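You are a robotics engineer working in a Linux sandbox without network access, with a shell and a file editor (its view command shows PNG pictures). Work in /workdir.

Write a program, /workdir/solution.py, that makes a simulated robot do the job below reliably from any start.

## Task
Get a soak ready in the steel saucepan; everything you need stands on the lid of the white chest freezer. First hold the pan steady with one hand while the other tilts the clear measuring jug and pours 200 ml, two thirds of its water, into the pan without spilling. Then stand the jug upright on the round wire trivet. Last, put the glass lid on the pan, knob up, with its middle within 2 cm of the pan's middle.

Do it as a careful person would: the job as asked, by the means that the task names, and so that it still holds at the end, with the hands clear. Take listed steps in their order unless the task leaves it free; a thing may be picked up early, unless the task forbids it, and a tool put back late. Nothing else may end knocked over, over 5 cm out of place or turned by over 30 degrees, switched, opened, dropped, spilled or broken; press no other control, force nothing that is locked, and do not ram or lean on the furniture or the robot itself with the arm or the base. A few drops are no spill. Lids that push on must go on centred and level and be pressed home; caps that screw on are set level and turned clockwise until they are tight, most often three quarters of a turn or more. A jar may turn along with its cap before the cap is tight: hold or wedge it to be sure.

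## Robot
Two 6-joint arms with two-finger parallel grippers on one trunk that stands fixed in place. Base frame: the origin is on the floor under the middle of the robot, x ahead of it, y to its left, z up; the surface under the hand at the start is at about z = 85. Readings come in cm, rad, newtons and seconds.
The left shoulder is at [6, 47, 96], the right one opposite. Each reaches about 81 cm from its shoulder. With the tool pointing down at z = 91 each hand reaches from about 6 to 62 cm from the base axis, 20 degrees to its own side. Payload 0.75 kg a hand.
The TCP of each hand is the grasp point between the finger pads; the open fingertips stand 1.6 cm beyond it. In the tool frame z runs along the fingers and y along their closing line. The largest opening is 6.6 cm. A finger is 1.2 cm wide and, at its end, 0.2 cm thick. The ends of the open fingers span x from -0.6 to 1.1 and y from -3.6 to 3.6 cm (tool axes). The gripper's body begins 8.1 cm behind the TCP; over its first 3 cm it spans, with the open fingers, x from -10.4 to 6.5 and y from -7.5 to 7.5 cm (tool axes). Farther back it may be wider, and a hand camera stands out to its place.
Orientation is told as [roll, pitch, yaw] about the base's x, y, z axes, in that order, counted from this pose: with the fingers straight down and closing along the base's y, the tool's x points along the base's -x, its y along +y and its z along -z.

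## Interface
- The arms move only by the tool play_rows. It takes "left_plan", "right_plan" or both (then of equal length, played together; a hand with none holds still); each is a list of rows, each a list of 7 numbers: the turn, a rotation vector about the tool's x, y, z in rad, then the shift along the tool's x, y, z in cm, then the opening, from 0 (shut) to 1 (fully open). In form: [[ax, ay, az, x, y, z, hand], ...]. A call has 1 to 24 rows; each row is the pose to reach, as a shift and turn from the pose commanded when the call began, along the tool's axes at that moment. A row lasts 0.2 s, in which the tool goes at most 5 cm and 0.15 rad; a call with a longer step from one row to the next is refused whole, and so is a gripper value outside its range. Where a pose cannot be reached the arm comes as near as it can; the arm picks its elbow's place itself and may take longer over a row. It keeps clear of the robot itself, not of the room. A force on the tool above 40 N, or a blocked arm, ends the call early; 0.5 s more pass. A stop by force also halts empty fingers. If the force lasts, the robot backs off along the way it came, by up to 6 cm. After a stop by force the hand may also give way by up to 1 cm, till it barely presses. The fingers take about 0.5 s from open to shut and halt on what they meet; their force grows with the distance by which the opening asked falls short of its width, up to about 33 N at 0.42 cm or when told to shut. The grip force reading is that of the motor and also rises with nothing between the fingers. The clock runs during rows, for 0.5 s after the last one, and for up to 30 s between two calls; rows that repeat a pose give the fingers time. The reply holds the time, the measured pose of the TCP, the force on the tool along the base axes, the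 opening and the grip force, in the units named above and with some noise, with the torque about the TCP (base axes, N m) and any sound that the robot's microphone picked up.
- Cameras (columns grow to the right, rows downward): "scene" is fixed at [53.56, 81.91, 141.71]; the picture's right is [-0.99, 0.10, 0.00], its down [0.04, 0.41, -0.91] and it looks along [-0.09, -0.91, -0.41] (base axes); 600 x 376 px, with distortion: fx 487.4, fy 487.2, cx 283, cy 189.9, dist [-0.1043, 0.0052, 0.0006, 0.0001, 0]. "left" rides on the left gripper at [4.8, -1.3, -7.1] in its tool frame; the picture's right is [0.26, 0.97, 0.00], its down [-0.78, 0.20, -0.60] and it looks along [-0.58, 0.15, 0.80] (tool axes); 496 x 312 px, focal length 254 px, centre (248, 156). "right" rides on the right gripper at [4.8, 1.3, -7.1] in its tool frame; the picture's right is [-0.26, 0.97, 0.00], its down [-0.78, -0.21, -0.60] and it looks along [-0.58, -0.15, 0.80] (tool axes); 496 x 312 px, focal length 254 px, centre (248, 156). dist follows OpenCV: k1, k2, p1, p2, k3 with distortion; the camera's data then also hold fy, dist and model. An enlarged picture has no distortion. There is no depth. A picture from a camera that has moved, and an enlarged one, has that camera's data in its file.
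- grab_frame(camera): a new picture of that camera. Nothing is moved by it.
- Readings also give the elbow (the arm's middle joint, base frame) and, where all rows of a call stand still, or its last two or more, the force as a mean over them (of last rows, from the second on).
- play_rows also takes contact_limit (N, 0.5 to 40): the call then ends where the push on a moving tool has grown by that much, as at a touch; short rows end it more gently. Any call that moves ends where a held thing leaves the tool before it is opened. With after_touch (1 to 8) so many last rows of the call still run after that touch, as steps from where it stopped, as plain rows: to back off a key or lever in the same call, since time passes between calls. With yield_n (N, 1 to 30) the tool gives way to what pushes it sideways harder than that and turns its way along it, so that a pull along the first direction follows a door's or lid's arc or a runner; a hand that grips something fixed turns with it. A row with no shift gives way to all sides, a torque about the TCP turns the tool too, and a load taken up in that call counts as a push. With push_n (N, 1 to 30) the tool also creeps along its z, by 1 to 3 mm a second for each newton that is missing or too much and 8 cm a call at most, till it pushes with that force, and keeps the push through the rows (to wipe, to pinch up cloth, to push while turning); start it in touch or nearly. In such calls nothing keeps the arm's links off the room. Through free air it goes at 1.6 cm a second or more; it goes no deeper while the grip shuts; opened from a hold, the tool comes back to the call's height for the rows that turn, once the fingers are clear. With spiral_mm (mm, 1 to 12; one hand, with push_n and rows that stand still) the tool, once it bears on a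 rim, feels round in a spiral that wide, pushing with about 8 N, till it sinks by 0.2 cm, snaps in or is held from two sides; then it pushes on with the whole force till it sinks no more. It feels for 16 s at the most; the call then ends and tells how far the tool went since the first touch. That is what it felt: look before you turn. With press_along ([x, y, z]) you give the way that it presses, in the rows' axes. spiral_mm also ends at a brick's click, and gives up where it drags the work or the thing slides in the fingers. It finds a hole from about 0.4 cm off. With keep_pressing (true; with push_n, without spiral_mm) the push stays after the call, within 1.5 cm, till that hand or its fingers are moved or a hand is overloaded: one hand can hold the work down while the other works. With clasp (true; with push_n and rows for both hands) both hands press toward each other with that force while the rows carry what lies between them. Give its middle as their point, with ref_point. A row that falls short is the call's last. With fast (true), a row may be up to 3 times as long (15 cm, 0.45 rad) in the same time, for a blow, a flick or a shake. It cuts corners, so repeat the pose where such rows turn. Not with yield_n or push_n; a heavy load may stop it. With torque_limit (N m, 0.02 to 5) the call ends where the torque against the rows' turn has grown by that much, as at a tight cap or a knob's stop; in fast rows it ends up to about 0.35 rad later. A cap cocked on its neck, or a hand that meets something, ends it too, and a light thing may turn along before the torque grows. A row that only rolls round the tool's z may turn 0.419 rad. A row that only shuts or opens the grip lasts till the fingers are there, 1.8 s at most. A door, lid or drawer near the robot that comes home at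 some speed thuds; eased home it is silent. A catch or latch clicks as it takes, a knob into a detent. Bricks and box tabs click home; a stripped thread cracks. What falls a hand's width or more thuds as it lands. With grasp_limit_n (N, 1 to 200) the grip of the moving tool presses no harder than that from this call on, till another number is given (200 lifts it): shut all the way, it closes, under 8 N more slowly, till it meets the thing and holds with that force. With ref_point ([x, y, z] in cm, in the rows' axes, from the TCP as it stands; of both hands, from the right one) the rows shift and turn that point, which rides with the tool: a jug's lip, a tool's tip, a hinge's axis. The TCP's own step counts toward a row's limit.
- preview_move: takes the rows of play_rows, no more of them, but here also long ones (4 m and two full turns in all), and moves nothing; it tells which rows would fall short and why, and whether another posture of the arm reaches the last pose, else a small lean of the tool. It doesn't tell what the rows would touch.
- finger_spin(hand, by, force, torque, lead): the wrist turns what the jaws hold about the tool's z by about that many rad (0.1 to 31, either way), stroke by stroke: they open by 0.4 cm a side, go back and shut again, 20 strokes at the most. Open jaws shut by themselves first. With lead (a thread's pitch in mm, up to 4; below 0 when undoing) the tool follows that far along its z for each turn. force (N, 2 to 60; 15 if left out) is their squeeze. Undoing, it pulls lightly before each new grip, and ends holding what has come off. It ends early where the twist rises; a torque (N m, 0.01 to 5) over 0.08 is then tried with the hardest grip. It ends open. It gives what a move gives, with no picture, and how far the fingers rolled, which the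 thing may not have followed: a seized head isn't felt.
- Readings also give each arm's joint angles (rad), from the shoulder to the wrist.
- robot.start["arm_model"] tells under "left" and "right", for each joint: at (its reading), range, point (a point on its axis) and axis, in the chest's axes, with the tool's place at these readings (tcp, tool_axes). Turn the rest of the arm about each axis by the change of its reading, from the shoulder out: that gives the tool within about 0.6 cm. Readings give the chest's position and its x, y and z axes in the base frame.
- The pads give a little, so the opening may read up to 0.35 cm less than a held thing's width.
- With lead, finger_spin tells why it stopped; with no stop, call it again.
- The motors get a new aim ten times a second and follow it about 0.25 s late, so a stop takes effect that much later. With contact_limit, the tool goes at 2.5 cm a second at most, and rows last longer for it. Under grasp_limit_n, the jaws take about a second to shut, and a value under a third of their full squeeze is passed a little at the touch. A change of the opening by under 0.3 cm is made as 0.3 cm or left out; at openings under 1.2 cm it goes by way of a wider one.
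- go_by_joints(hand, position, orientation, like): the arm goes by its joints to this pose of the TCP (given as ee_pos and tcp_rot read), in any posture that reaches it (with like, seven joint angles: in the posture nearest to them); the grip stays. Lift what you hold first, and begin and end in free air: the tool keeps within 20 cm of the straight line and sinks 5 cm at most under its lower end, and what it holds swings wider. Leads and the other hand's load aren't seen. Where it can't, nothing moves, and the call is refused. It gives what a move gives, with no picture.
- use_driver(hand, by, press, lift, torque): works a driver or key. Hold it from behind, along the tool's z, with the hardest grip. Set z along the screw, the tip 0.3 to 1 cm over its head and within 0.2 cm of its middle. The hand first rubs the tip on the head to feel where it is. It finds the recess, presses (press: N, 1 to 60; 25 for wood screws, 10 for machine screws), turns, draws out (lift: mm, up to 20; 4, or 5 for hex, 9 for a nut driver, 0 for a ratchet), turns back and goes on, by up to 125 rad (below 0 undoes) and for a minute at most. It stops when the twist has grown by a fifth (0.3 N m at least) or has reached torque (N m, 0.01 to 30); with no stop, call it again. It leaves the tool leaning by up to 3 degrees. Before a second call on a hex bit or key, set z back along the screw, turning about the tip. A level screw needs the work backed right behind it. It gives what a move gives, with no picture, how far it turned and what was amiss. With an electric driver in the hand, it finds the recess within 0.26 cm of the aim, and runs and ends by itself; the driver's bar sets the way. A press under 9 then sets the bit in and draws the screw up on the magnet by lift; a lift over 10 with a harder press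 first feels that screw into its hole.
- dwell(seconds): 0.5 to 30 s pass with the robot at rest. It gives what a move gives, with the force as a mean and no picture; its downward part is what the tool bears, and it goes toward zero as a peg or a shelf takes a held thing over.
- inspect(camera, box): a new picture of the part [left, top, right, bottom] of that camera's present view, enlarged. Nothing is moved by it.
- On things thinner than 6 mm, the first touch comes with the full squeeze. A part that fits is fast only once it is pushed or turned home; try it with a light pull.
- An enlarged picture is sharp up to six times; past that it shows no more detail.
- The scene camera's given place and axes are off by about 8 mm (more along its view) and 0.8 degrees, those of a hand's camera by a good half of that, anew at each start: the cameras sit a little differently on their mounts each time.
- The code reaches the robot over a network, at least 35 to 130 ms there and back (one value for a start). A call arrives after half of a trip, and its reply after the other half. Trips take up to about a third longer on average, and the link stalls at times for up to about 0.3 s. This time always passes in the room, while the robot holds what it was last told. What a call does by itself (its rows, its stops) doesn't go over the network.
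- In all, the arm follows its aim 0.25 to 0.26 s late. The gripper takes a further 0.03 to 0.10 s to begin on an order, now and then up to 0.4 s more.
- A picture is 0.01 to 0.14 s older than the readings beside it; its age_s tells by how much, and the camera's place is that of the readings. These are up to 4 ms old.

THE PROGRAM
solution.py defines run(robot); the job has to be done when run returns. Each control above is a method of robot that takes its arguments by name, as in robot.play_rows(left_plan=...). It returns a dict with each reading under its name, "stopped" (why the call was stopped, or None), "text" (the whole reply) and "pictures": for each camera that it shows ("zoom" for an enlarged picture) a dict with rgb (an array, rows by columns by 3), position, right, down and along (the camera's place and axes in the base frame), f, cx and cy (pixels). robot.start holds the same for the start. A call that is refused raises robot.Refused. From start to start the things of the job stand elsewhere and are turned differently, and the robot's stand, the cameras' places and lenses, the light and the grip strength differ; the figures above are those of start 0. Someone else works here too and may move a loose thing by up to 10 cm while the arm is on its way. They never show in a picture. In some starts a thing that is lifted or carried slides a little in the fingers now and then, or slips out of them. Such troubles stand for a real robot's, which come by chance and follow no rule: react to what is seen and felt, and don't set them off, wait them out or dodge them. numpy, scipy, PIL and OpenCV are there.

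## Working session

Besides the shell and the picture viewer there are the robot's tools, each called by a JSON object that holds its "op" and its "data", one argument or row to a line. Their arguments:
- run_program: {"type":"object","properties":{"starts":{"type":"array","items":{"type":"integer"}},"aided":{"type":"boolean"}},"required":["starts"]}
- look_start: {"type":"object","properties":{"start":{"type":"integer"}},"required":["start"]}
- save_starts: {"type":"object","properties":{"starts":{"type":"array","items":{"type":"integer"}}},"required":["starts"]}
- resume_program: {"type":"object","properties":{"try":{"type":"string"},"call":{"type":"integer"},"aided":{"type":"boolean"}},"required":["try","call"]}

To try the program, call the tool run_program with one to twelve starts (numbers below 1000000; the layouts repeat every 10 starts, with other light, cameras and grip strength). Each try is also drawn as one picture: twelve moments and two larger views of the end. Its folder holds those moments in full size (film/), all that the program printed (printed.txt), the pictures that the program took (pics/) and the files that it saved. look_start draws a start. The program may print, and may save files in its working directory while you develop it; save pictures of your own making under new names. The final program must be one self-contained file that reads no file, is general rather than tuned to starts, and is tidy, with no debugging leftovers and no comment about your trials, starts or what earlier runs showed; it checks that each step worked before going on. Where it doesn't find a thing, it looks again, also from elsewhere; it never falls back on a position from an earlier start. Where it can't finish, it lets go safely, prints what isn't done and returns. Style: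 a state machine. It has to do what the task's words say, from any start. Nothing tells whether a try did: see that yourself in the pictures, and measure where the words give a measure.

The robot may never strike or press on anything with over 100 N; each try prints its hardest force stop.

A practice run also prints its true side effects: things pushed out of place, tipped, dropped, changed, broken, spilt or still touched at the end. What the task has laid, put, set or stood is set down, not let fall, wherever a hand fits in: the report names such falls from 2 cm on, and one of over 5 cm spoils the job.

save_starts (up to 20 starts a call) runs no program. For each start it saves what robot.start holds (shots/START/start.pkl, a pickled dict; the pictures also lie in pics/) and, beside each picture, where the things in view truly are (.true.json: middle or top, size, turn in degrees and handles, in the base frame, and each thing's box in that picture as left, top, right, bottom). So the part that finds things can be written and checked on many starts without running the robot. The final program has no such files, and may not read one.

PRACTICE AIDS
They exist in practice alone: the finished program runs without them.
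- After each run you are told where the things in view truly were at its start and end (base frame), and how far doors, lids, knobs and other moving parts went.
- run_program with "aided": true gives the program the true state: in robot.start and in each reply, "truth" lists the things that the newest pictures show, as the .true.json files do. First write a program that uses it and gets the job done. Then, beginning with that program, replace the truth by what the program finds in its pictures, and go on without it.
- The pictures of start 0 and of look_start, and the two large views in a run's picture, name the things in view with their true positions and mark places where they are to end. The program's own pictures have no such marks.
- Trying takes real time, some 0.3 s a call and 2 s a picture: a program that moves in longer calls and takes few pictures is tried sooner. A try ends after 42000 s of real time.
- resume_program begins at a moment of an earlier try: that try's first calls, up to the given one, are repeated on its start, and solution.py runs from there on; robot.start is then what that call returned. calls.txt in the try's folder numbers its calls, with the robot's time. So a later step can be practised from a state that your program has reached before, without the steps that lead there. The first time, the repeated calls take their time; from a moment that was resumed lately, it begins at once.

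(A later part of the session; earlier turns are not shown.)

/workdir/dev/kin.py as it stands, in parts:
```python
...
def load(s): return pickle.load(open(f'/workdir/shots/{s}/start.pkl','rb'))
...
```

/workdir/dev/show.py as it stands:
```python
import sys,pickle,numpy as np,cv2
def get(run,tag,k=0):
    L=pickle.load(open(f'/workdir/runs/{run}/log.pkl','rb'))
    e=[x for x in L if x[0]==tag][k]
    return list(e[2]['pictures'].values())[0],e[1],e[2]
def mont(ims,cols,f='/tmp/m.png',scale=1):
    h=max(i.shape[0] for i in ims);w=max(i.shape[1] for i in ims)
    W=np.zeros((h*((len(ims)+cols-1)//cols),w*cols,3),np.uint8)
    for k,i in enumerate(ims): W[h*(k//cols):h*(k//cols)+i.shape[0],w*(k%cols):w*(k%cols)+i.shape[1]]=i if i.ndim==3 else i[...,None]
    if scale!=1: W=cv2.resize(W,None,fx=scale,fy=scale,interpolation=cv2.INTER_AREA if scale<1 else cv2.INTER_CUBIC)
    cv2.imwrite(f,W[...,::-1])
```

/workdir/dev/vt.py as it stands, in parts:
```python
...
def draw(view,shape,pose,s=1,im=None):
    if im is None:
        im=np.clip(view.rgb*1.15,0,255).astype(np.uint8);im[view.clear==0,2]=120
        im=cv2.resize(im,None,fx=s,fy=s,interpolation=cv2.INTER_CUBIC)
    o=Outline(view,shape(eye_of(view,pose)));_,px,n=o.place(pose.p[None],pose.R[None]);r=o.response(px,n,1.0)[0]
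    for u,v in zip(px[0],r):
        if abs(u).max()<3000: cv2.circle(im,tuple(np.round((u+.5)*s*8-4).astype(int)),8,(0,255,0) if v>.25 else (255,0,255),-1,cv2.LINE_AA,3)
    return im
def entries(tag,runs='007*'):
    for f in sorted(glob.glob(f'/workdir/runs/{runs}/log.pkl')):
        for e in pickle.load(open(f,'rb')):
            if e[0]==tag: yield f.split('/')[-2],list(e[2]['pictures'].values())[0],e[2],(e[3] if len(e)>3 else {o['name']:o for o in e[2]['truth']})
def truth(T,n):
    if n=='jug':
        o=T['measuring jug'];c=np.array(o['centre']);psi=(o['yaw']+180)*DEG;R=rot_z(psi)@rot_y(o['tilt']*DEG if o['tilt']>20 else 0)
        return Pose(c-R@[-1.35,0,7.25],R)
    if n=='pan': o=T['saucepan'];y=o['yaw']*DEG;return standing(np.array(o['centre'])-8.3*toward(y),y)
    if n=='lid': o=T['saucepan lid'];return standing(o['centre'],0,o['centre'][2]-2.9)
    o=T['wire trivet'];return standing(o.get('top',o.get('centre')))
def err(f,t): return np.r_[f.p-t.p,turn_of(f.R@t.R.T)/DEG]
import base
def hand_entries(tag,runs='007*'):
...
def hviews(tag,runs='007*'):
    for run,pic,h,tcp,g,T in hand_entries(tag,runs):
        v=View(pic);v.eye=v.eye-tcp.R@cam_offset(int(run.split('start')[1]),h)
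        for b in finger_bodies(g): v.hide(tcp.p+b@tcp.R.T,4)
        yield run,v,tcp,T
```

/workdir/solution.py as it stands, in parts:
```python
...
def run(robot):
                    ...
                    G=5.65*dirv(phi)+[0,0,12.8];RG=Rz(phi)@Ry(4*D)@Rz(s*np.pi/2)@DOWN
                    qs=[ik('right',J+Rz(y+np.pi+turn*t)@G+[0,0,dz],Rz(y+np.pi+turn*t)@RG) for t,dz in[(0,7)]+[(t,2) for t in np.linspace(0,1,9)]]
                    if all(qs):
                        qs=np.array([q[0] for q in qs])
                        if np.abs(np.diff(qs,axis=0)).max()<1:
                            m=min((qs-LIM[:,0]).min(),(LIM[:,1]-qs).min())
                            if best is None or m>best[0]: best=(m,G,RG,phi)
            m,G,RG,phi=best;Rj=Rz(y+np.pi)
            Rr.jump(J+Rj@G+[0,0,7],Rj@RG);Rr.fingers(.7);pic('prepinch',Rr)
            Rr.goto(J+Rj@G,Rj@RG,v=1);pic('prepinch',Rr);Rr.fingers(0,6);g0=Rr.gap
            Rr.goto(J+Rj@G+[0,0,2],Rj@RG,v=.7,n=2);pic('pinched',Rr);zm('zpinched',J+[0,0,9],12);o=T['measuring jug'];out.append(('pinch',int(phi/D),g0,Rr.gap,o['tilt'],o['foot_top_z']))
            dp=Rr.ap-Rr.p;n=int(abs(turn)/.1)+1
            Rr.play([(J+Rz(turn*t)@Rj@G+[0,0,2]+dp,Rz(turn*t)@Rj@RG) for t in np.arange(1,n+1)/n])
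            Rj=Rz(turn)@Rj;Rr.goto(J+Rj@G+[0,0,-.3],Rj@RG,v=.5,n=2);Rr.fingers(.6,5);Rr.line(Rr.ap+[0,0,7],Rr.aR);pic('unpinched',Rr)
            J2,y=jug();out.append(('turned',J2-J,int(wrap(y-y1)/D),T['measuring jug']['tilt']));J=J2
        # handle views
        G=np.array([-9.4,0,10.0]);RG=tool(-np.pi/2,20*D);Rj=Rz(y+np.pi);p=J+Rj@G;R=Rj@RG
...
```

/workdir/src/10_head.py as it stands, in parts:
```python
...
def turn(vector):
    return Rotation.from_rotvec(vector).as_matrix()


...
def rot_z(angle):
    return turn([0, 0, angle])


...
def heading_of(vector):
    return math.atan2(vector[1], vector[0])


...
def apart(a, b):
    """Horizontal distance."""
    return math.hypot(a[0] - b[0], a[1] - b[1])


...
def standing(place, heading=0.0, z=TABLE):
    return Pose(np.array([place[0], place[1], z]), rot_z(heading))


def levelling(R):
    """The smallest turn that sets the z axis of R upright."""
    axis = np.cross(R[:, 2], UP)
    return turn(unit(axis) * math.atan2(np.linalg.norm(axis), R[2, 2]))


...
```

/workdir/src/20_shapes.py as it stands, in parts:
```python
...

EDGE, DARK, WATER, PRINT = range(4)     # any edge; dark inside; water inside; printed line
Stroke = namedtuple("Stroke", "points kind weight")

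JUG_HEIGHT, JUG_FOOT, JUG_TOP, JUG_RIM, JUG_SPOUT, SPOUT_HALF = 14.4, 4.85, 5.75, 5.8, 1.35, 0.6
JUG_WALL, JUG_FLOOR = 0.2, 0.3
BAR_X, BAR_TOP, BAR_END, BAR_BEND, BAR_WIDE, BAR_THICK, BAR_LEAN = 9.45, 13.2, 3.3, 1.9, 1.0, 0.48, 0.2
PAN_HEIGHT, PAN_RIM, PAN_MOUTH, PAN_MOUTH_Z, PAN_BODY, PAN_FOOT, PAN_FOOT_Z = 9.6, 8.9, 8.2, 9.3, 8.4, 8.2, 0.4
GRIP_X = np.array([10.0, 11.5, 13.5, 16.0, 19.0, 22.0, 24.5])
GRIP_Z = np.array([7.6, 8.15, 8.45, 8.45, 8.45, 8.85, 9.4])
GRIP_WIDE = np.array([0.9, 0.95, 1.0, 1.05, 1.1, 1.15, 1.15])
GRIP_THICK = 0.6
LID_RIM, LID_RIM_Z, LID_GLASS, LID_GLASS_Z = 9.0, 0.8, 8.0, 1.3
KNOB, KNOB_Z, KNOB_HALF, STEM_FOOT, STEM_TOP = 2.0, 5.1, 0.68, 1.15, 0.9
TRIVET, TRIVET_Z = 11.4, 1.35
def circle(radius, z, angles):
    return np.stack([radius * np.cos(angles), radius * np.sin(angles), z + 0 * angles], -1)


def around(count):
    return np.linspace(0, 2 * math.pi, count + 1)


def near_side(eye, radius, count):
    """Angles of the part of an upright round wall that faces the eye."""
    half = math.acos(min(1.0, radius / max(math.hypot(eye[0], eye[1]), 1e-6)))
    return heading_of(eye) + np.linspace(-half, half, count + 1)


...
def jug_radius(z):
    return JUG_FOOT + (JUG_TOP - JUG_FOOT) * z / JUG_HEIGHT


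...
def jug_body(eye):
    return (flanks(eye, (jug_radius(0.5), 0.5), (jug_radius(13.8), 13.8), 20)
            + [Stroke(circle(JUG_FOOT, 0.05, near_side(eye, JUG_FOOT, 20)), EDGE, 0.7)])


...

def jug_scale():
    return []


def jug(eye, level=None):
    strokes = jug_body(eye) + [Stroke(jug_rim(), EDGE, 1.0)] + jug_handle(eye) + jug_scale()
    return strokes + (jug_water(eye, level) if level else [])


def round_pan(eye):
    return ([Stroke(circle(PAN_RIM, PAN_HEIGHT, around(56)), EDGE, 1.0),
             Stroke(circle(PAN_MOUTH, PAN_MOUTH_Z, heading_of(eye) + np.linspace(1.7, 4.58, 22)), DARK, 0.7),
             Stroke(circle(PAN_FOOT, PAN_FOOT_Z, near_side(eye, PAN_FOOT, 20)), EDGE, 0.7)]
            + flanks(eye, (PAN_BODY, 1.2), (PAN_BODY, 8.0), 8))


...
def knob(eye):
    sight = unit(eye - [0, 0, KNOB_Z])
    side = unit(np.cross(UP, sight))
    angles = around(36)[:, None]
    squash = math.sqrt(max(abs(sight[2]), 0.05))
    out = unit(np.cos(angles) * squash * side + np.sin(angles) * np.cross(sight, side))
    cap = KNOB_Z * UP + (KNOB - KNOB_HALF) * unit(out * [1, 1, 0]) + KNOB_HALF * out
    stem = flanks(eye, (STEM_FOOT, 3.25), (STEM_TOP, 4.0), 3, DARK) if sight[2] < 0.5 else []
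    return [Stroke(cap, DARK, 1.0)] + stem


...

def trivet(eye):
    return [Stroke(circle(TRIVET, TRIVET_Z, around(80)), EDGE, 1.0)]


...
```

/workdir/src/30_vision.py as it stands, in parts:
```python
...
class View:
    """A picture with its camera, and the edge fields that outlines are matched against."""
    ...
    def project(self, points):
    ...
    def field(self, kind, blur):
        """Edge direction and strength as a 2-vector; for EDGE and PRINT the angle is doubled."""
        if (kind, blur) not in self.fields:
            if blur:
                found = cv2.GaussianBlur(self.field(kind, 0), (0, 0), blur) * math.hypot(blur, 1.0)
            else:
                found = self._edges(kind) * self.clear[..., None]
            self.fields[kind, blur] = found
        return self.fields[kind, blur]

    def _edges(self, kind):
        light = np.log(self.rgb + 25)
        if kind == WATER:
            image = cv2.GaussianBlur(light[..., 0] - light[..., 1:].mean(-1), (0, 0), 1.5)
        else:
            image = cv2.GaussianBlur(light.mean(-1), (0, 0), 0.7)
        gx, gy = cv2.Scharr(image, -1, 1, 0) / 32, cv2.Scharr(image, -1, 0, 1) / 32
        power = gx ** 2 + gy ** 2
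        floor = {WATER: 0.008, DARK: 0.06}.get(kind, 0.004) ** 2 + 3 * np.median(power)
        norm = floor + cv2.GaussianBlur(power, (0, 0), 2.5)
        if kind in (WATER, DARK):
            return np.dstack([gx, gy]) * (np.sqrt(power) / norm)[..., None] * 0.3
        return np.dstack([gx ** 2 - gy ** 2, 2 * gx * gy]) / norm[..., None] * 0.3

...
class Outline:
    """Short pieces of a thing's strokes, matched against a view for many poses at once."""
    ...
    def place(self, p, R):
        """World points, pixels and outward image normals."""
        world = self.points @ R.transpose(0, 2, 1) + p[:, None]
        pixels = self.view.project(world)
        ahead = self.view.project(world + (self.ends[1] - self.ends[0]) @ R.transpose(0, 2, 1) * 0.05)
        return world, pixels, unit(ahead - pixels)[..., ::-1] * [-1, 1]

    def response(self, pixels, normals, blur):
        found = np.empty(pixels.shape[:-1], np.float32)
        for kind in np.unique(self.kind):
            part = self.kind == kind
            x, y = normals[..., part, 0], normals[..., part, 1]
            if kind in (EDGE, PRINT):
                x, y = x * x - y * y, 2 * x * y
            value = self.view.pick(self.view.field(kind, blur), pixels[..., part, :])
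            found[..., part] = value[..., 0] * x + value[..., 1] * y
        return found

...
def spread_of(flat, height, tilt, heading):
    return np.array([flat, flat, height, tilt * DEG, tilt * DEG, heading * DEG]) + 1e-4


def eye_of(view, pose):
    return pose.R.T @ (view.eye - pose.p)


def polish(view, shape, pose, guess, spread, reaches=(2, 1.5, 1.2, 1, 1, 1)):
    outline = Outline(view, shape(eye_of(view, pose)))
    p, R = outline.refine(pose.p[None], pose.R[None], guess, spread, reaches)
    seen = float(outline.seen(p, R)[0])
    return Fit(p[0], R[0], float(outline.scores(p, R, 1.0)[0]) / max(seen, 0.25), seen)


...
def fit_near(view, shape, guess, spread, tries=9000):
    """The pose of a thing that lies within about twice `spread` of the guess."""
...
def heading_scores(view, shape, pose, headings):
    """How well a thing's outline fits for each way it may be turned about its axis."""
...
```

View /tmp/m.png

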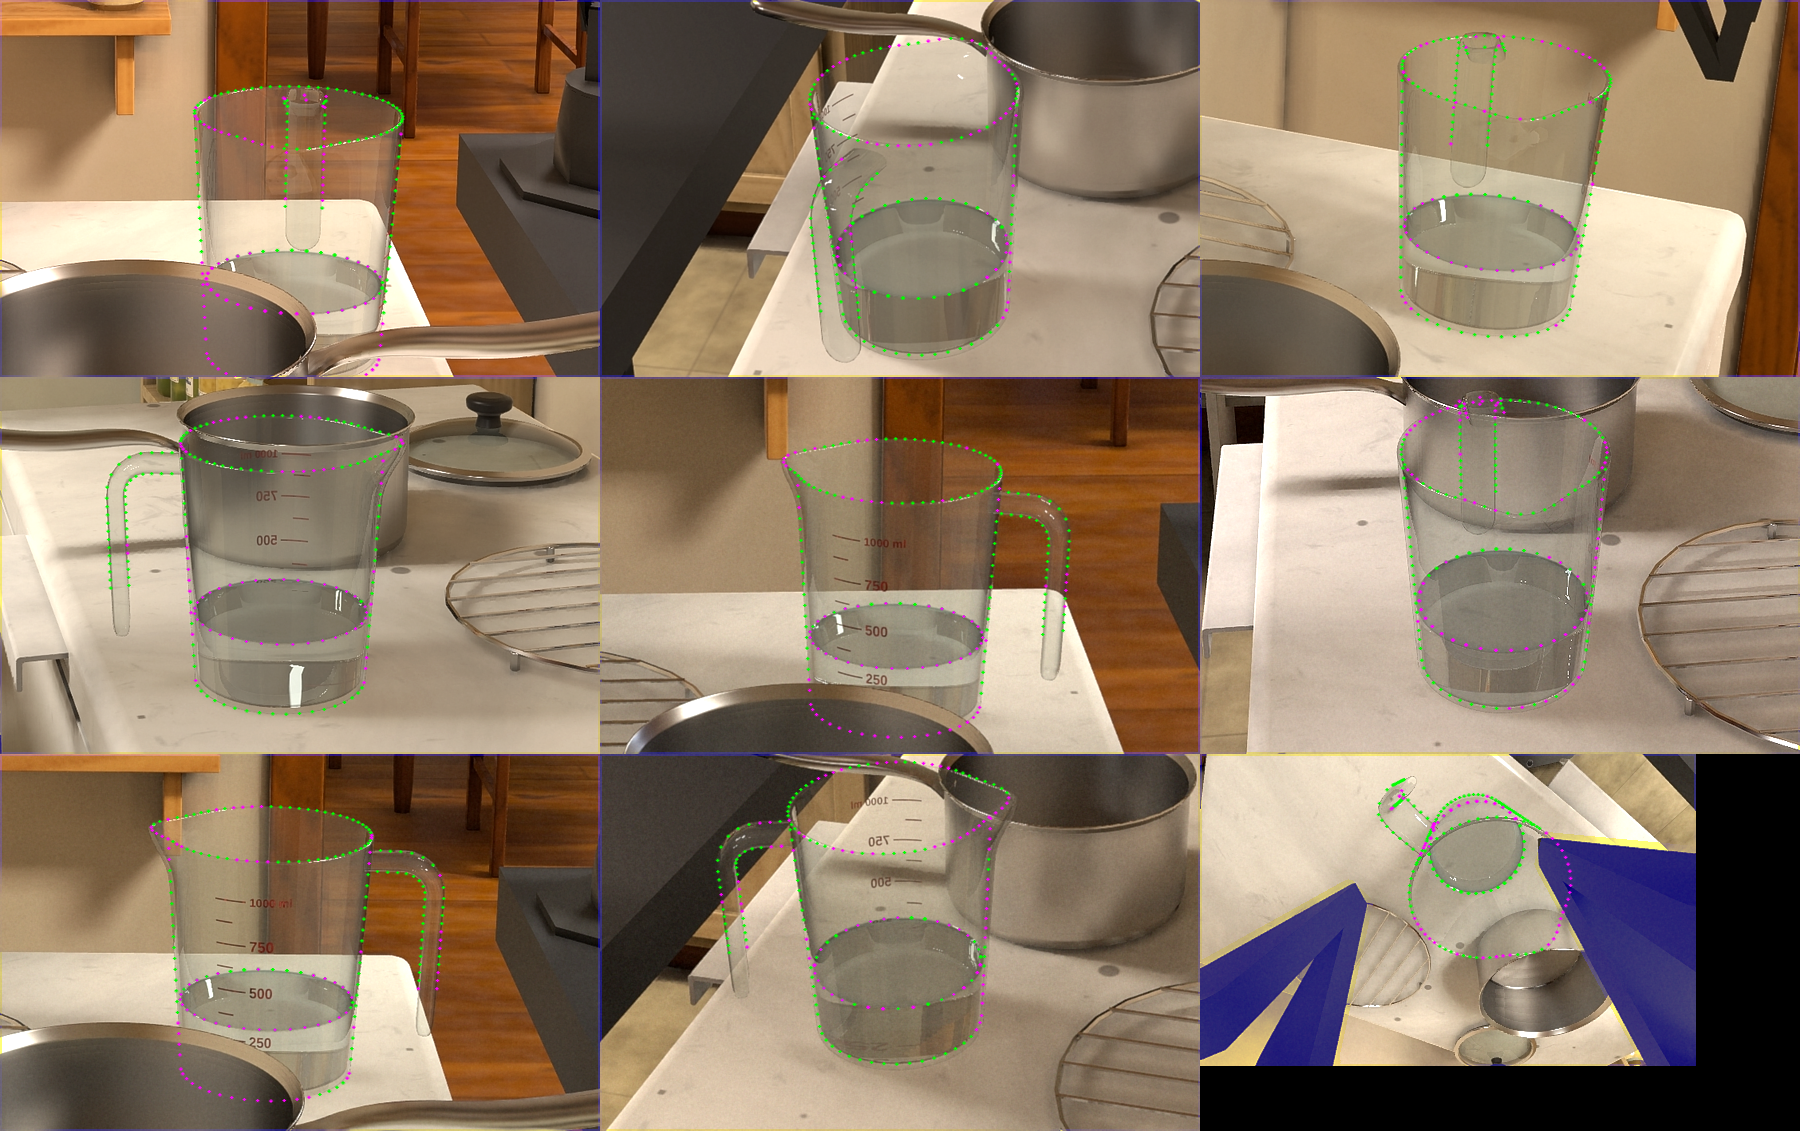

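View /tmp/m2.png

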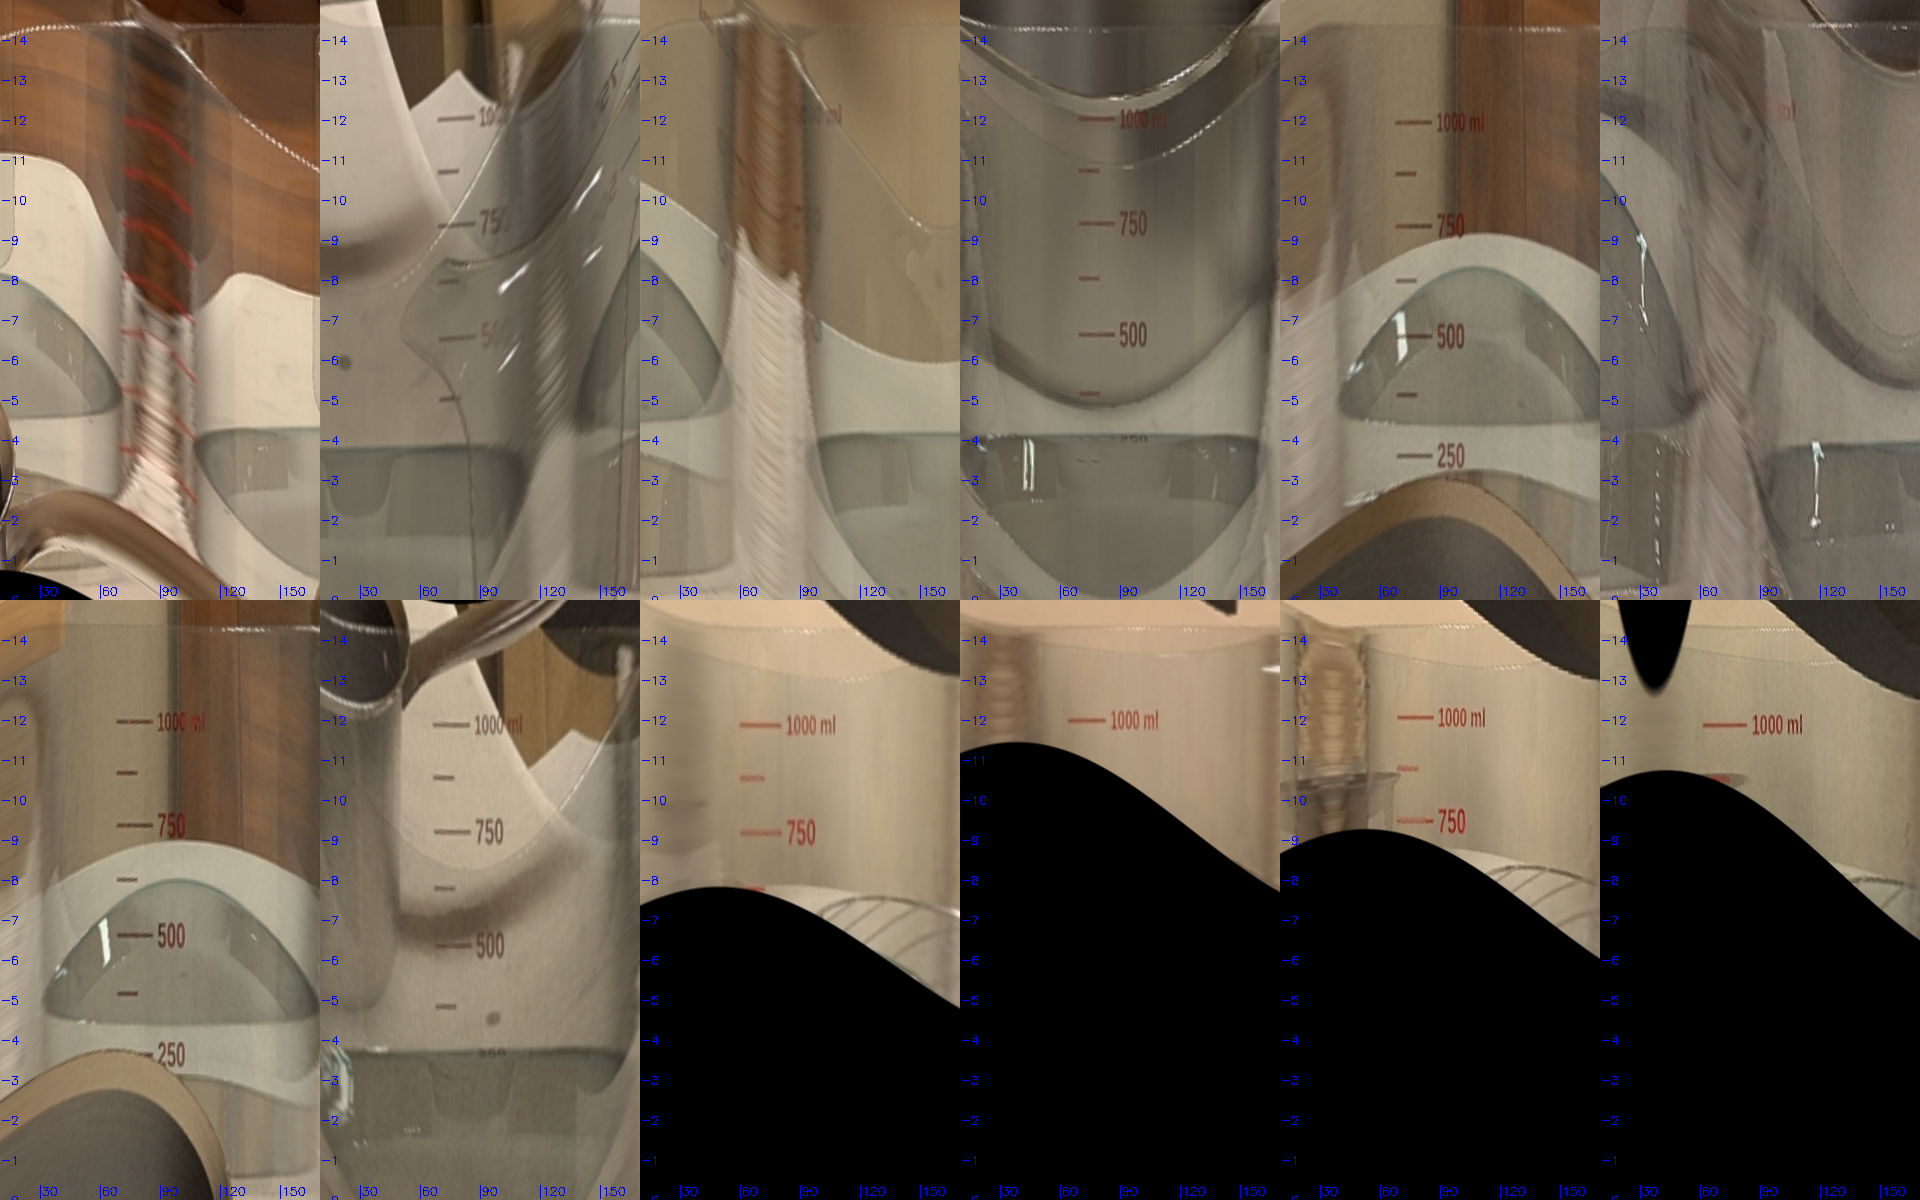

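```bash
cd /workdir; python - <<'E'
import pickle
L=pickle.load(open('/workdir/runs/007_start3/log.pkl','rb'))
for k,v in L[0][3].items(): print(k,v)
s=open('/workdir/src/20_shapes.py').read()
s=s.replace('''EDGE, DARK, WATER, PRINT = range(4)     # any edge; dark inside; water inside; printed line''','''EDGE, DARK, WATER = range(3)     # any edge; dark inside; water inside''')
s=s.replace('''= 14.4, 4.85, 5.75, 5.8, 1.35, 0.6''','= 14.5, 5.0, 5.85, 5.85, 1.2, 0.57')
s=s.replace('9.45, 13.2, 3.3, 1.9, 1.0, 0.48, 0.2','9.5, 13.25, 3.6, 1.8, 1.15, 0.52, 0.17')
s=s.replace('''def jug_scale():
    return []
''','''def jug_scale():
    return [Stroke(circle(jug_radius(z), z, MARK_FROM + np.linspace(0, 0.31 - 0.14 * (i % 2), 4 - i % 2)), EDGE, 0.7)
            for i, z in enumerate(MARKS)]
''')
s=s.replace("JUG_WALL, JUG_FLOOR = 0.2, 0.3","JUG_WALL, JUG_FLOOR, JUG_SOLE, JUG_SOLE_Z = 0.2, 0.35, 4.9, 0.05\nMARK_FROM, MARKS = 1.19, np.array([6.67, 8.1, 9.48, 10.8, 12.1])")
s=s.replace('''(jug_radius(13.8), 13.8), 20)
            + [Stroke(circle(JUG_FOOT, 0.05, near_side(eye, JUG_FOOT, 20)), EDGE, 0.7)])''','''(jug_radius(12.8), 12.8), 20)
            + [Stroke(circle(JUG_SOLE, JUG_SOLE_Z, near_side(eye, JUG_FOOT, 20)), EDGE, 0.7)])''')
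open('/workdir/src/20_shapes.py','w').write(s)
s=open('/workdir/src/30_vision.py').read()
s=s.replace("if kind in (EDGE, PRINT):","if kind == EDGE:").replace("for EDGE and PRINT the angle","for EDGE the angle").replace("WATER: 0.008","WATER: 0.004")
open('/workdir/src/30_vision.py','w').write(s)
E
cat > /tmp/a.py <<'E'
exec(open('/workdir/dev/vt.py').read())
ims=[]
for tag,k,box in [('zjug',3,(170,230,400,370)),('zjug',2,(180,210,410,350)),('zjug',1,(200,230,430,370)),('zpan',1,(230,90,520,270)),('zpan',2,(100,50,390,230)),('zlid',2,(80,100,400,300)),('zlid',1,(280,150,600,370)),('ztrivet',1,(0,0,600,377)),('ztrivet',2,(0,0,600,377))]:
    run,pic,r,T=list(entries(tag))[k];im=pic['rgb'][box[1]:box[3],box[0]:box[2]]
    ims.append(cv2.resize(im,(640,400),interpolation=cv2.INTER_CUBIC))
mont(ims,3)
E
python /tmp/a.py
```

```text
saucepan {'name': 'saucepan', 'centre': [38.7, 7.2, 89.9], 'size': [34.4, 17.8, 9.7], 'yaw': 180.0, 'tilt': 0, 'foot_top_z': [85.0, 94.7], 'handles': [[27.8, 7.2, 93.5]]}
measuring jug {'name': 'measuring jug', 'centre': [39.3, -19.7, 92.2], 'size': [17.3, 12.0, 14.5], 'yaw': 158.0, 'tilt': 0, 'foot_top_z': [85.0, 99.5], 'handles': [[31.9, -16.6, 93.0]]}
wire trivet {'name': 'wire trivet', 'top': [63.0, -15.0, 86.5], 'size': [16.0, 16.0], 'yaw': 145.0}
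saucepan lid {'name': 'saucepan lid', 'centre': [68.2, 14.4, 87.9], 'size': [18.0, 18.0, 5.8], 'yaw': -103.0, 'tilt': 0, 'foot_top_z': [85.0, 90.8], 'handles': [[68.2, 14.4, 90.2]]}
chest freezer lid {'name': 'chest freezer lid', 'centre': [53.8, 5.0, 82.2], 'handles': [[24.6, 5.0, 81.5]], 'moves': 'turns', 'axis': [0.0, 1.0, 0.0], 'pivot': [80.6, 5.0, 79.7], 'now': -0.0, 'shut_open': [0.0, 80.0]}
```

View /tmp/m.png

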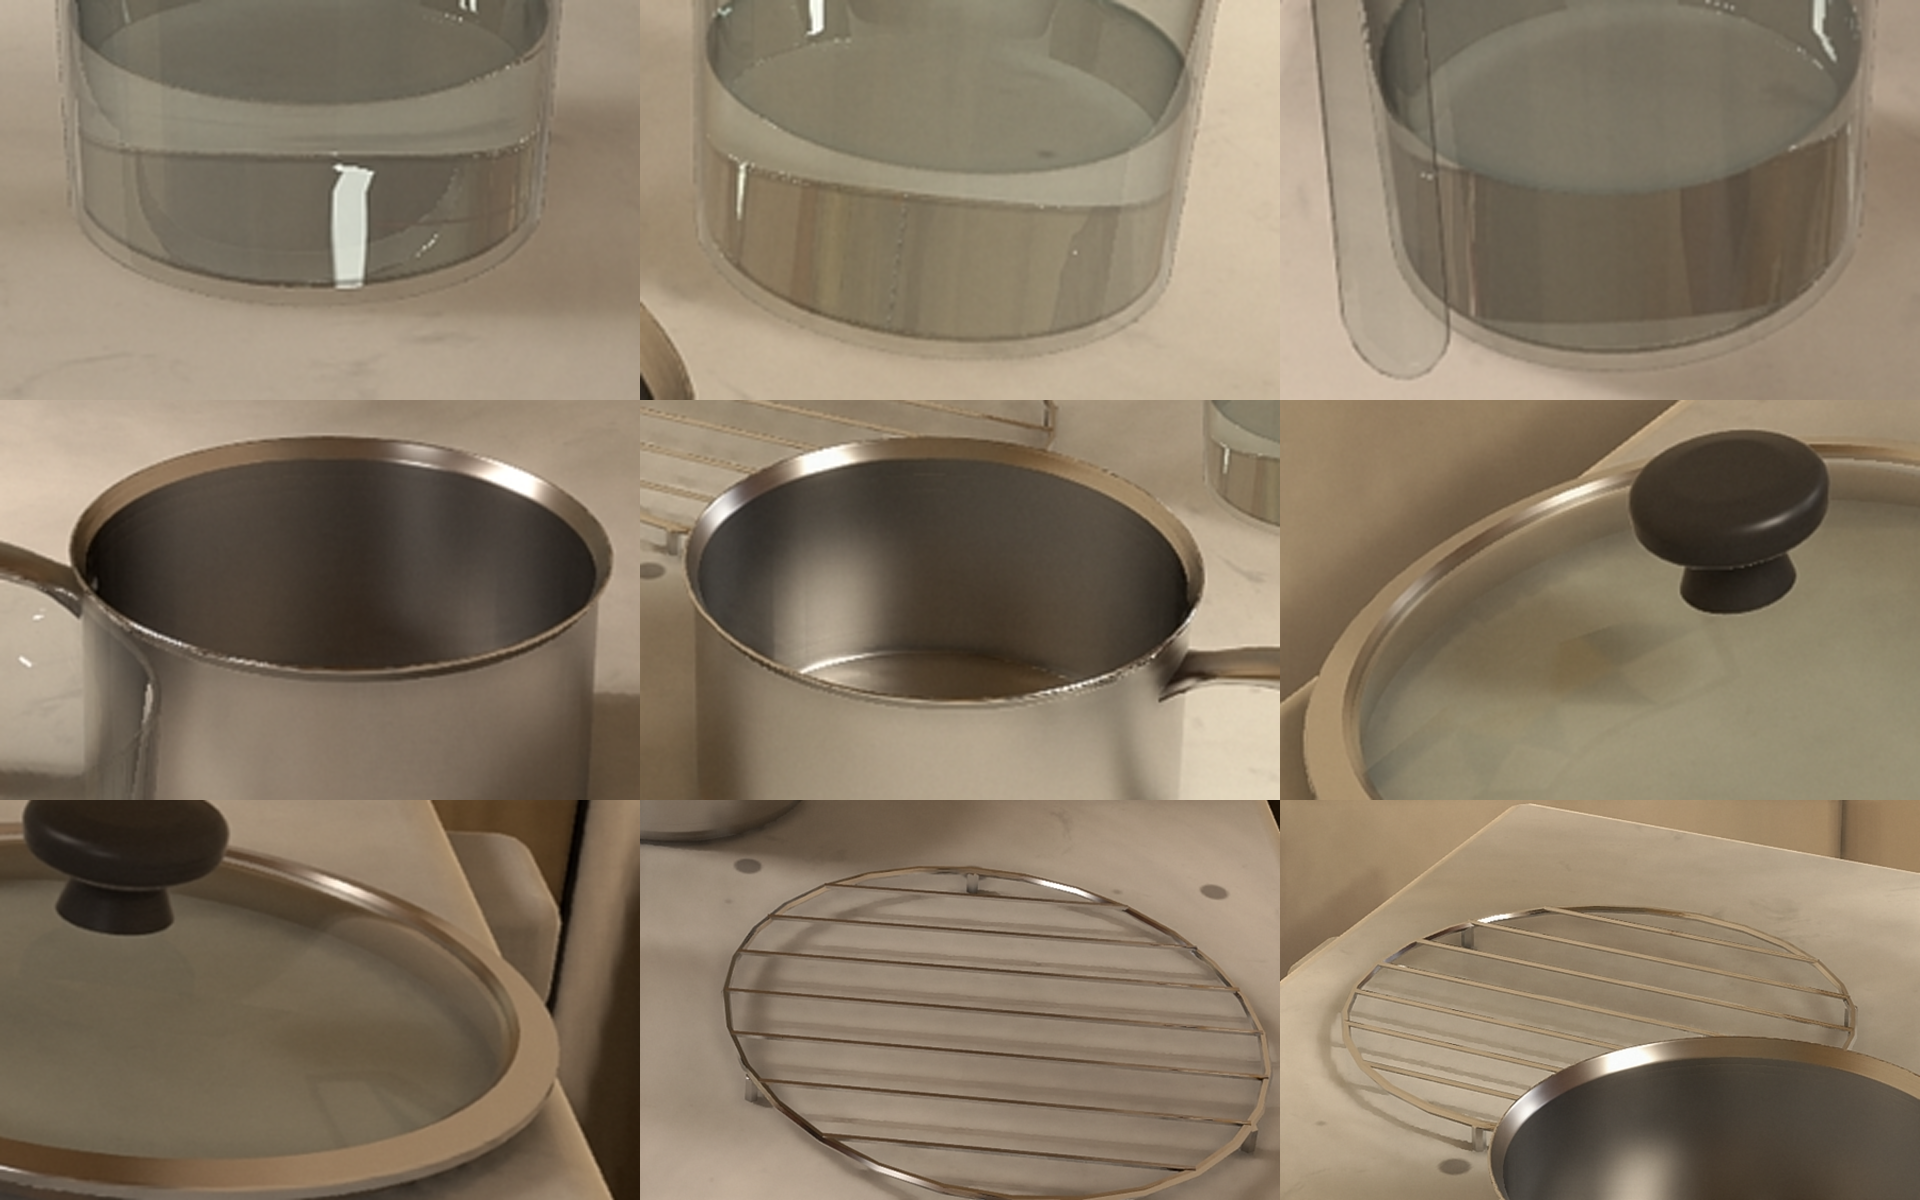

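```bash
cd /workdir; python - <<'E'
s=open('/workdir/src/20_shapes.py').read()
s=s.replace('''            + [Stroke(circle(JUG_SOLE, JUG_SOLE_Z, near_side(eye, JUG_FOOT, 20)), EDGE, 0.7)])''','''            + [Stroke(circle(JUG_SOLE, JUG_SOLE_Z, near_side(eye, JUG_FOOT, 20)), EDGE, 0.4),
               Stroke(circle(JUG_INNER, JUG_FLOOR, near_side(eye, JUG_FOOT, 20)), EDGE, 0.7)])''')
s=s.replace("MARK_FROM, MARKS","JUG_INNER, PAN_NEAR, PAN_NEAR_Z, WIRE_STEP, WIRE_Z = 4.75, 8.8, 9.7, 2.55, 1.4\nMARK_FROM, MARKS",1)
s=s.replace('''    return ([Stroke(circle(PAN_RIM, PAN_HEIGHT, around(56)), EDGE, 1.0),
             Stroke(circle(PAN_MOUTH, PAN_MOUTH_Z, heading_of(eye) + np.linspace(1.7, 4.58, 22)), DARK, 0.7),
''','''    front = heading_of(eye)
    return ([Stroke(circle(PAN_RIM, PAN_HEIGHT, front + np.linspace(1.1, 5.18, 37)), EDGE, 1.0),
             Stroke(circle(PAN_NEAR, PAN_NEAR_Z, front + np.linspace(-1.1, 1.1, 21)), EDGE, 1.0),
             Stroke(circle(PAN_MOUTH, PAN_MOUTH_Z, front + np.linspace(1.7, 4.58, 22)), DARK, 0.7),
''')
s=s.replace("= 9.6, 8.9, 8.2, 9.3, 8.4, 8.2, 0.4","= 9.65, 8.9, 8.1, 9.1, 8.35, 8.1, 0.3")
s=s.replace("9.0, 0.8, 8.0, 1.3","9.0, 1.0, 8.0, 1.35").replace("(STEM_FOOT, 3.25), (STEM_TOP, 4.0)","(STEM_FOOT, 2.9), (STEM_TOP, 3.6)")
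s=s.replace('''def trivet(eye):
    return [Stroke(circle(TRIVET, TRIVET_Z, around(80)), EDGE, 1.0)]
''','''def round_trivet(eye):
    return [Stroke(circle(TRIVET, TRIVET_Z, around(80)), EDGE, 1.0)]


def trivet(eye):
    wires = []
    for y in (np.arange(8) - 3.5) * WIRE_STEP:
        x = math.sqrt(TRIVET ** 2 - y ** 2) - 0.7
        wires.append(Stroke(np.linspace([-x, y, WIRE_Z], [x, y, WIRE_Z], 9), EDGE, 1.0))
    return round_trivet(eye) + wires
''')
open('/workdir/src/20_shapes.py','w').write(s)
s=open('/workdir/dev/vt.py').read()
s=s.replace("return standing(o.get('top',o.get('centre')))","return standing(o.get('top',o.get('centre')),o['yaw']*DEG+TRY)").replace("def err(","TRY=0\ndef err(")
open('/workdir/dev/vt.py','w').write(s)
E
cat > /tmp/a.py <<'E'
exec(open('/workdir/dev/vt.py').read())
ims=[];ss=spread_of(1.5,1.3,1,1.5)
for run,pic,r,T in list(entries('ztrivet'))[:6]:
    v=View(pic);t=truth(T,'trivet');f=fit_near(v,round_trivet,t,spread_of(1.5,1,.7,.1))
    hs=np.arange(0,180,2)*DEG;sc=heading_scores(v,trivet,f,hs);h=hs[np.argmax(sc)]
    g=polish(v,trivet,Pose(f.p,levelling(f.R).T@rot_z(h)),standing(t.p,h),ss)
    print(run,T['wire trivet']['yaw'],h/DEG,f.score,g.score,err(g,t)[:3]);ims.append(draw(v,trivet,g))
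mont(ims,3)
E
python /tmp/a.py
```

```text
007_start12 145.0 176.0 0.6518916777461831 0.5210124736879186 [ 0.42  1.75 -2.3 ]
007_start16 180.0 0.0 0.816356933695109 0.6477511274473121 [ 1.21 -1.62  0.07]
007_start17 145.0 172.0 0.5249267227191012 0.449867020744966 [ 0.02  0.12 -0.17]
007_start18 145.0 6.0 0.7419184278284471 0.6092764308427664 [-1.79 -0.3  -0.03]
007_start3 145.0 174.0 0.6705232817112119 0.5530238160278074 [ 0.23  0.77 -0.98]
007_start5 145.0 178.0 0.8443489472265355 0.6234090476452063 [-0.24 -0.55  0.76]
```

View /tmp/m.png

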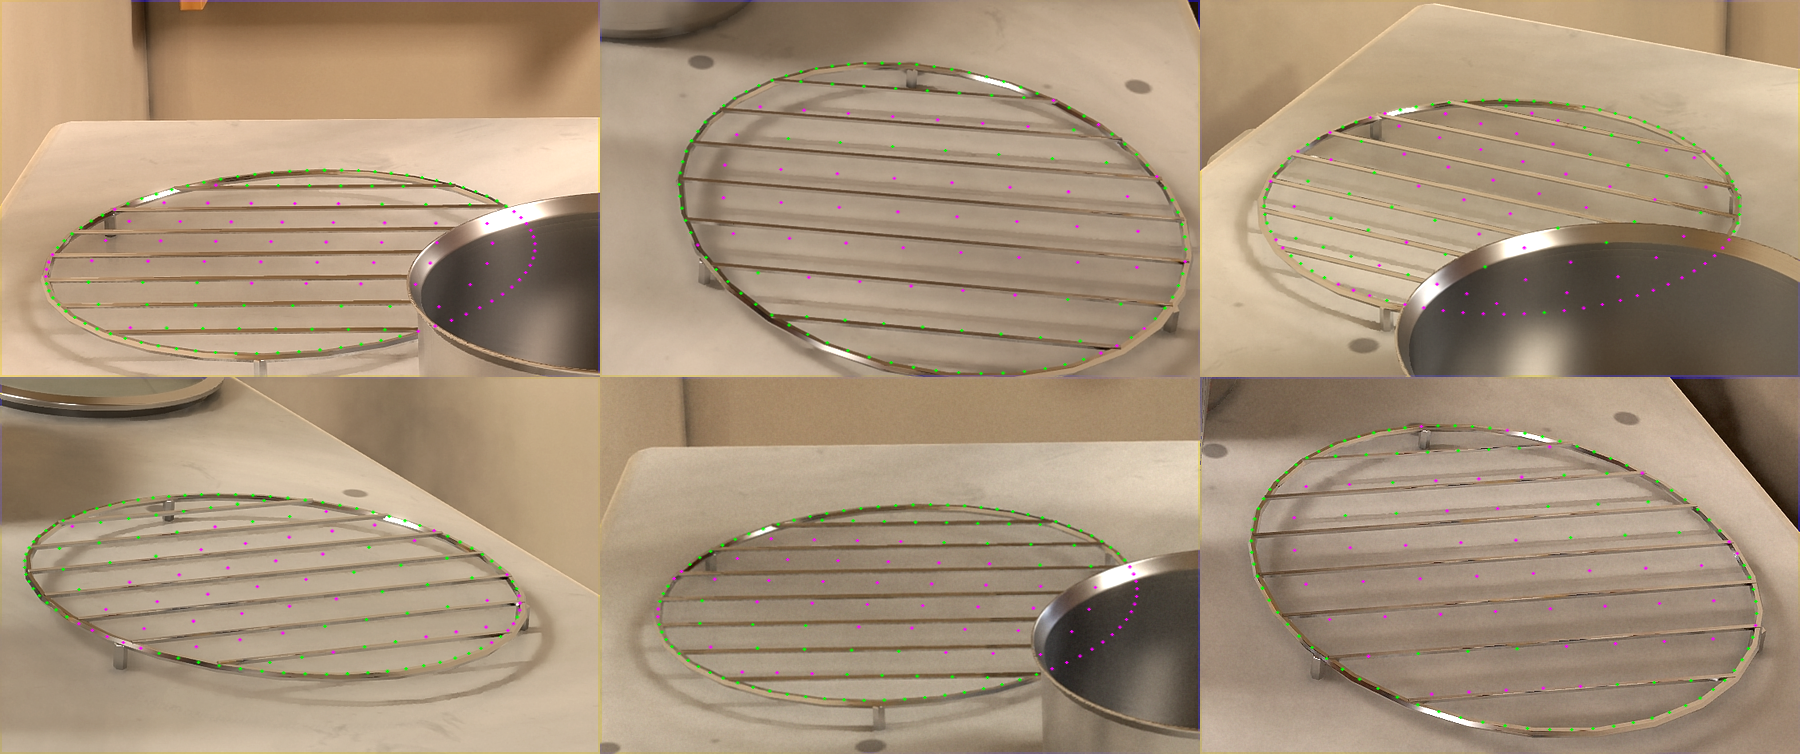

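```bash
cd /workdir; sed -i 's/(np.arange(8) - 3.5) \* WIRE_STEP/np.arange(-3, 4) * WIRE_STEP/; s/9.7, 2.55, 1.4/9.7, 2.85, 1.4/' src/20_shapes.py
sed -i "s/o\['yaw'\]\*DEG+TRY/0/" dev/vt.py
cat > dev/joint.py <<'E'
exec(open('/workdir/dev/vt.py').read())
from scipy.optimize import least_squares
from scipy.sparse import lil_matrix
runs=[e[0] for e in entries('zjug')];LV=np.array([4.45,4.1,4.31,4.25,4.29,4.21,4.36,4.1])
SH={'jug':lambda i:(lambda e:jug(e,LV[i])),'pan':lambda i:pan,'lid':lambda i:lid,'trivet':lambda i:trivet}
sp=spread_of(1.5,1.3,3,3.5);ss=spread_of(1.5,1.3,1,1.5)
items=[] # view, shape, truth, group, fit, name
for n in SH:
    for i,(run,pic,r,T) in enumerate(entries('z'+n)):
        v=View(pic);t=truth(T,n);items.append([v,SH[n](i),t,i,fit_near(v,SH[n](i),t,ss),n])
g=8
for tag,n in [('topjug','jug'),('prepinch','jug'),('pre','jug'),('toppan','pan'),('prepan','pan'),('toplid','lid')]:
    for run,v,tcp,T in hviews(tag):
        i=runs.index(run);t=truth(T,n);f=fit_near(v,SH[n](i),t,sp)
        if f.score>.45 and f.seen>.25 and apart(f.p,t.p)<4: items.append([v,SH[n](i),t,g,f,n]);g+=1
        else: print('skip',tag,run,round(f.score,2),round(f.seen,2))
names='JUG_FOOT JUG_TOP JUG_RIM JUG_SPOUT SPOUT_HALF JUG_WALL JUG_FLOOR JUG_SOLE JUG_INNER MARK_FROM BAR_X BAR_TOP BAR_BEND BAR_WIDE BAR_THICK BAR_LEAN JUG_HEIGHT PAN_HEIGHT PAN_RIM PAN_MOUTH PAN_MOUTH_Z PAN_BODY PAN_FOOT PAN_FOOT_Z PAN_NEAR PAN_NEAR_Z GRIP_THICK LID_RIM LID_RIM_Z LID_GLASS LID_GLASS_Z KNOB KNOB_Z KNOB_HALF STEM_FOOT STEM_TOP TRIVET TRIVET_Z WIRE_STEP WIRE_Z'.split()
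names+=[(a,i) for a,k in [('LV',8),('MARKS',5),('GRIP_Z',7),('GRIP_WIDE',7)] for i in range(k)]
G=globals()
get=lambda n:G[n[0]][n[1]] if isinstance(n,tuple) else G[n]
def put(n,v):
    if isinstance(n,tuple): G[n[0]][n[1]]=v
    else: G[n]=v
N=len(names);c0=np.array([get(n) for n in names],float)
sig=np.array([.04 if n in('JUG_HEIGHT','PAN_RIM','LID_RIM','JUG_SOLE_Z') else .4 for n in names])
def pose_of(it,x):
    # camera correction as a motion of the world about the eye; truth is rounded, so allow a little per item
    d=x[N+6*it[3]:N+6*it[3]+6];R=turn(d[3:]*DEG);e=it[0].eye
    return Pose(e+d[:3]+R@(it[2].p-e),R@it[2].R)
x=np.r_[c0,np.zeros(6*g)]
def targets(it,pose,reach):
    o=Outline(it[0],it[1](it[6]));_,px,n=o.place(pose.p[None],pose.R[None])
    off=np.linspace(-2,2,17)*reach;r=o.response(px[:,None]+off[:,None,None]*n[:,None],n[:,None],1.0 if reach>1.2 else .6)[0]
    w=np.maximum(r,0)**4*np.exp(-(off/reach)**2/4)[:,None];m=(w*off[:,None]).sum(0)/(w.sum(0)+1e-12)
    return px[0]+m[:,None]*n[0],n[0],np.clip((r.max(0)-.15)/.25,0,1)*np.sqrt(o.weight)
def one(it,x,tg):
    p=pose_of(it,x);o=Outline(it[0],it[1](it[6]));q=it[0].project(p.p+o.points@p.R.T)
    return np.sum((q-tg[0])*tg[1],1)*tg[2]
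for it in items: it.append(eye_of(it[0],it[4]))
for rnd,reach in enumerate([2.5,2.5,2,2,1.5,1.5,1.5,1.2,1.2,1.2,1,1]):
    for n,v in zip(names,x): put(n,v)
    tg=[targets(it,it[4] if rnd==0 else pose_of(it,x),reach) for it in items]
    for inner in range(4 if rnd==0 else 1):
        for n,v in zip(names,x): put(n,v)
        r0=[one(it,x,t) for it,t in zip(items,tg)];H=np.zeros((len(x),len(x)));b=np.zeros(len(x))
        for it,t,r in zip(items,tg,r0):
            key={'jug':('JUG','SPO','MAR','BAR','LV'),'pan':('PAN','GRI'),'lid':('LID','KNO','STE'),'trivet':('TRI','WIR')}[it[5]]
            idx=[k for k,n in enumerate(names) if (n if isinstance(n,str) else n[0]).startswith(key)]+list(range(N+6*it[3],N+6*it[3]+6));J=[]
            for k in idx:
                y=x.copy();y[k]+=1e-3
                if k<N: put(names[k],y[k])
                J.append((one(it,y,t)-r)/1e-3)
                if k<N: put(names[k],x[k])
            J=np.array(J).T;w=1/(1+(r/1.5)**2) if (rnd or inner>1) else np.ones(len(r));w=w*.3
            H[np.ix_(idx,idx)]+=J.T@(J*w[:,None]);b[idx]-=J.T@(r*w)
        pr=np.r_[sig,np.tile([1,1,1,.8,.8,.8],8),np.tile([1,1,1,3,3,3],g-8)]**-2.
        x=x+np.linalg.solve(H+np.diag(pr),b-pr*(x-np.r_[c0,np.zeros(6*g)]))
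    print(rnd,np.sqrt(np.mean(np.concatenate(r0)**2)).round(2),flush=True)
for n,v in zip(names,x): put(n,v)
print({(n if isinstance(n,str) else n[0]+str(n[1])):round(float(v),2) for n,v in zip(names,x)})
d=x[N:N+48].reshape(8,6)
for i in range(8): print(runs[i],d[i],items[i][0].axes@d[i,:3],items[i][0].eye)
pickle.dump(dict(zip(runs,d)),open('/workdir/dev/camfix.pkl','wb'))
for n in SH: mont([draw(it[0],it[1],pose_of(it,x)) for it in items if it[5]==n][2:14],4,f'/tmp/j_{n}.png')
E
time python dev/joint.py
```

```text
skip pre 007_start12 0.51 0.15
skip pre 007_start16 0.61 0.16
skip pre 007_start17 0.52 0.18
skip pre 007_start5 0.76 0.24
skip pre 007_start9 0.48 0.16Traceback (most recent call last):
  File "/workdir/dev/joint.py", line 45, in <module>
    r0=[one(it,x,t) for it,t in zip(items,tg)];H=np.zeros((len(x),len(x)));b=np.zeros(len(x))
        ~~~^^^^^^^^
  File "/workdir/dev/joint.py", line 38, in one
    return np.sum((q-tg[0])*tg[1],1)*tg[2]
                   ~^~~~~~
ValueError: operands could not be broadcast together with shapes (229,2) (269,2) 

real	0m31.297s
user	0m29.114s
sys	0m2.477s
```

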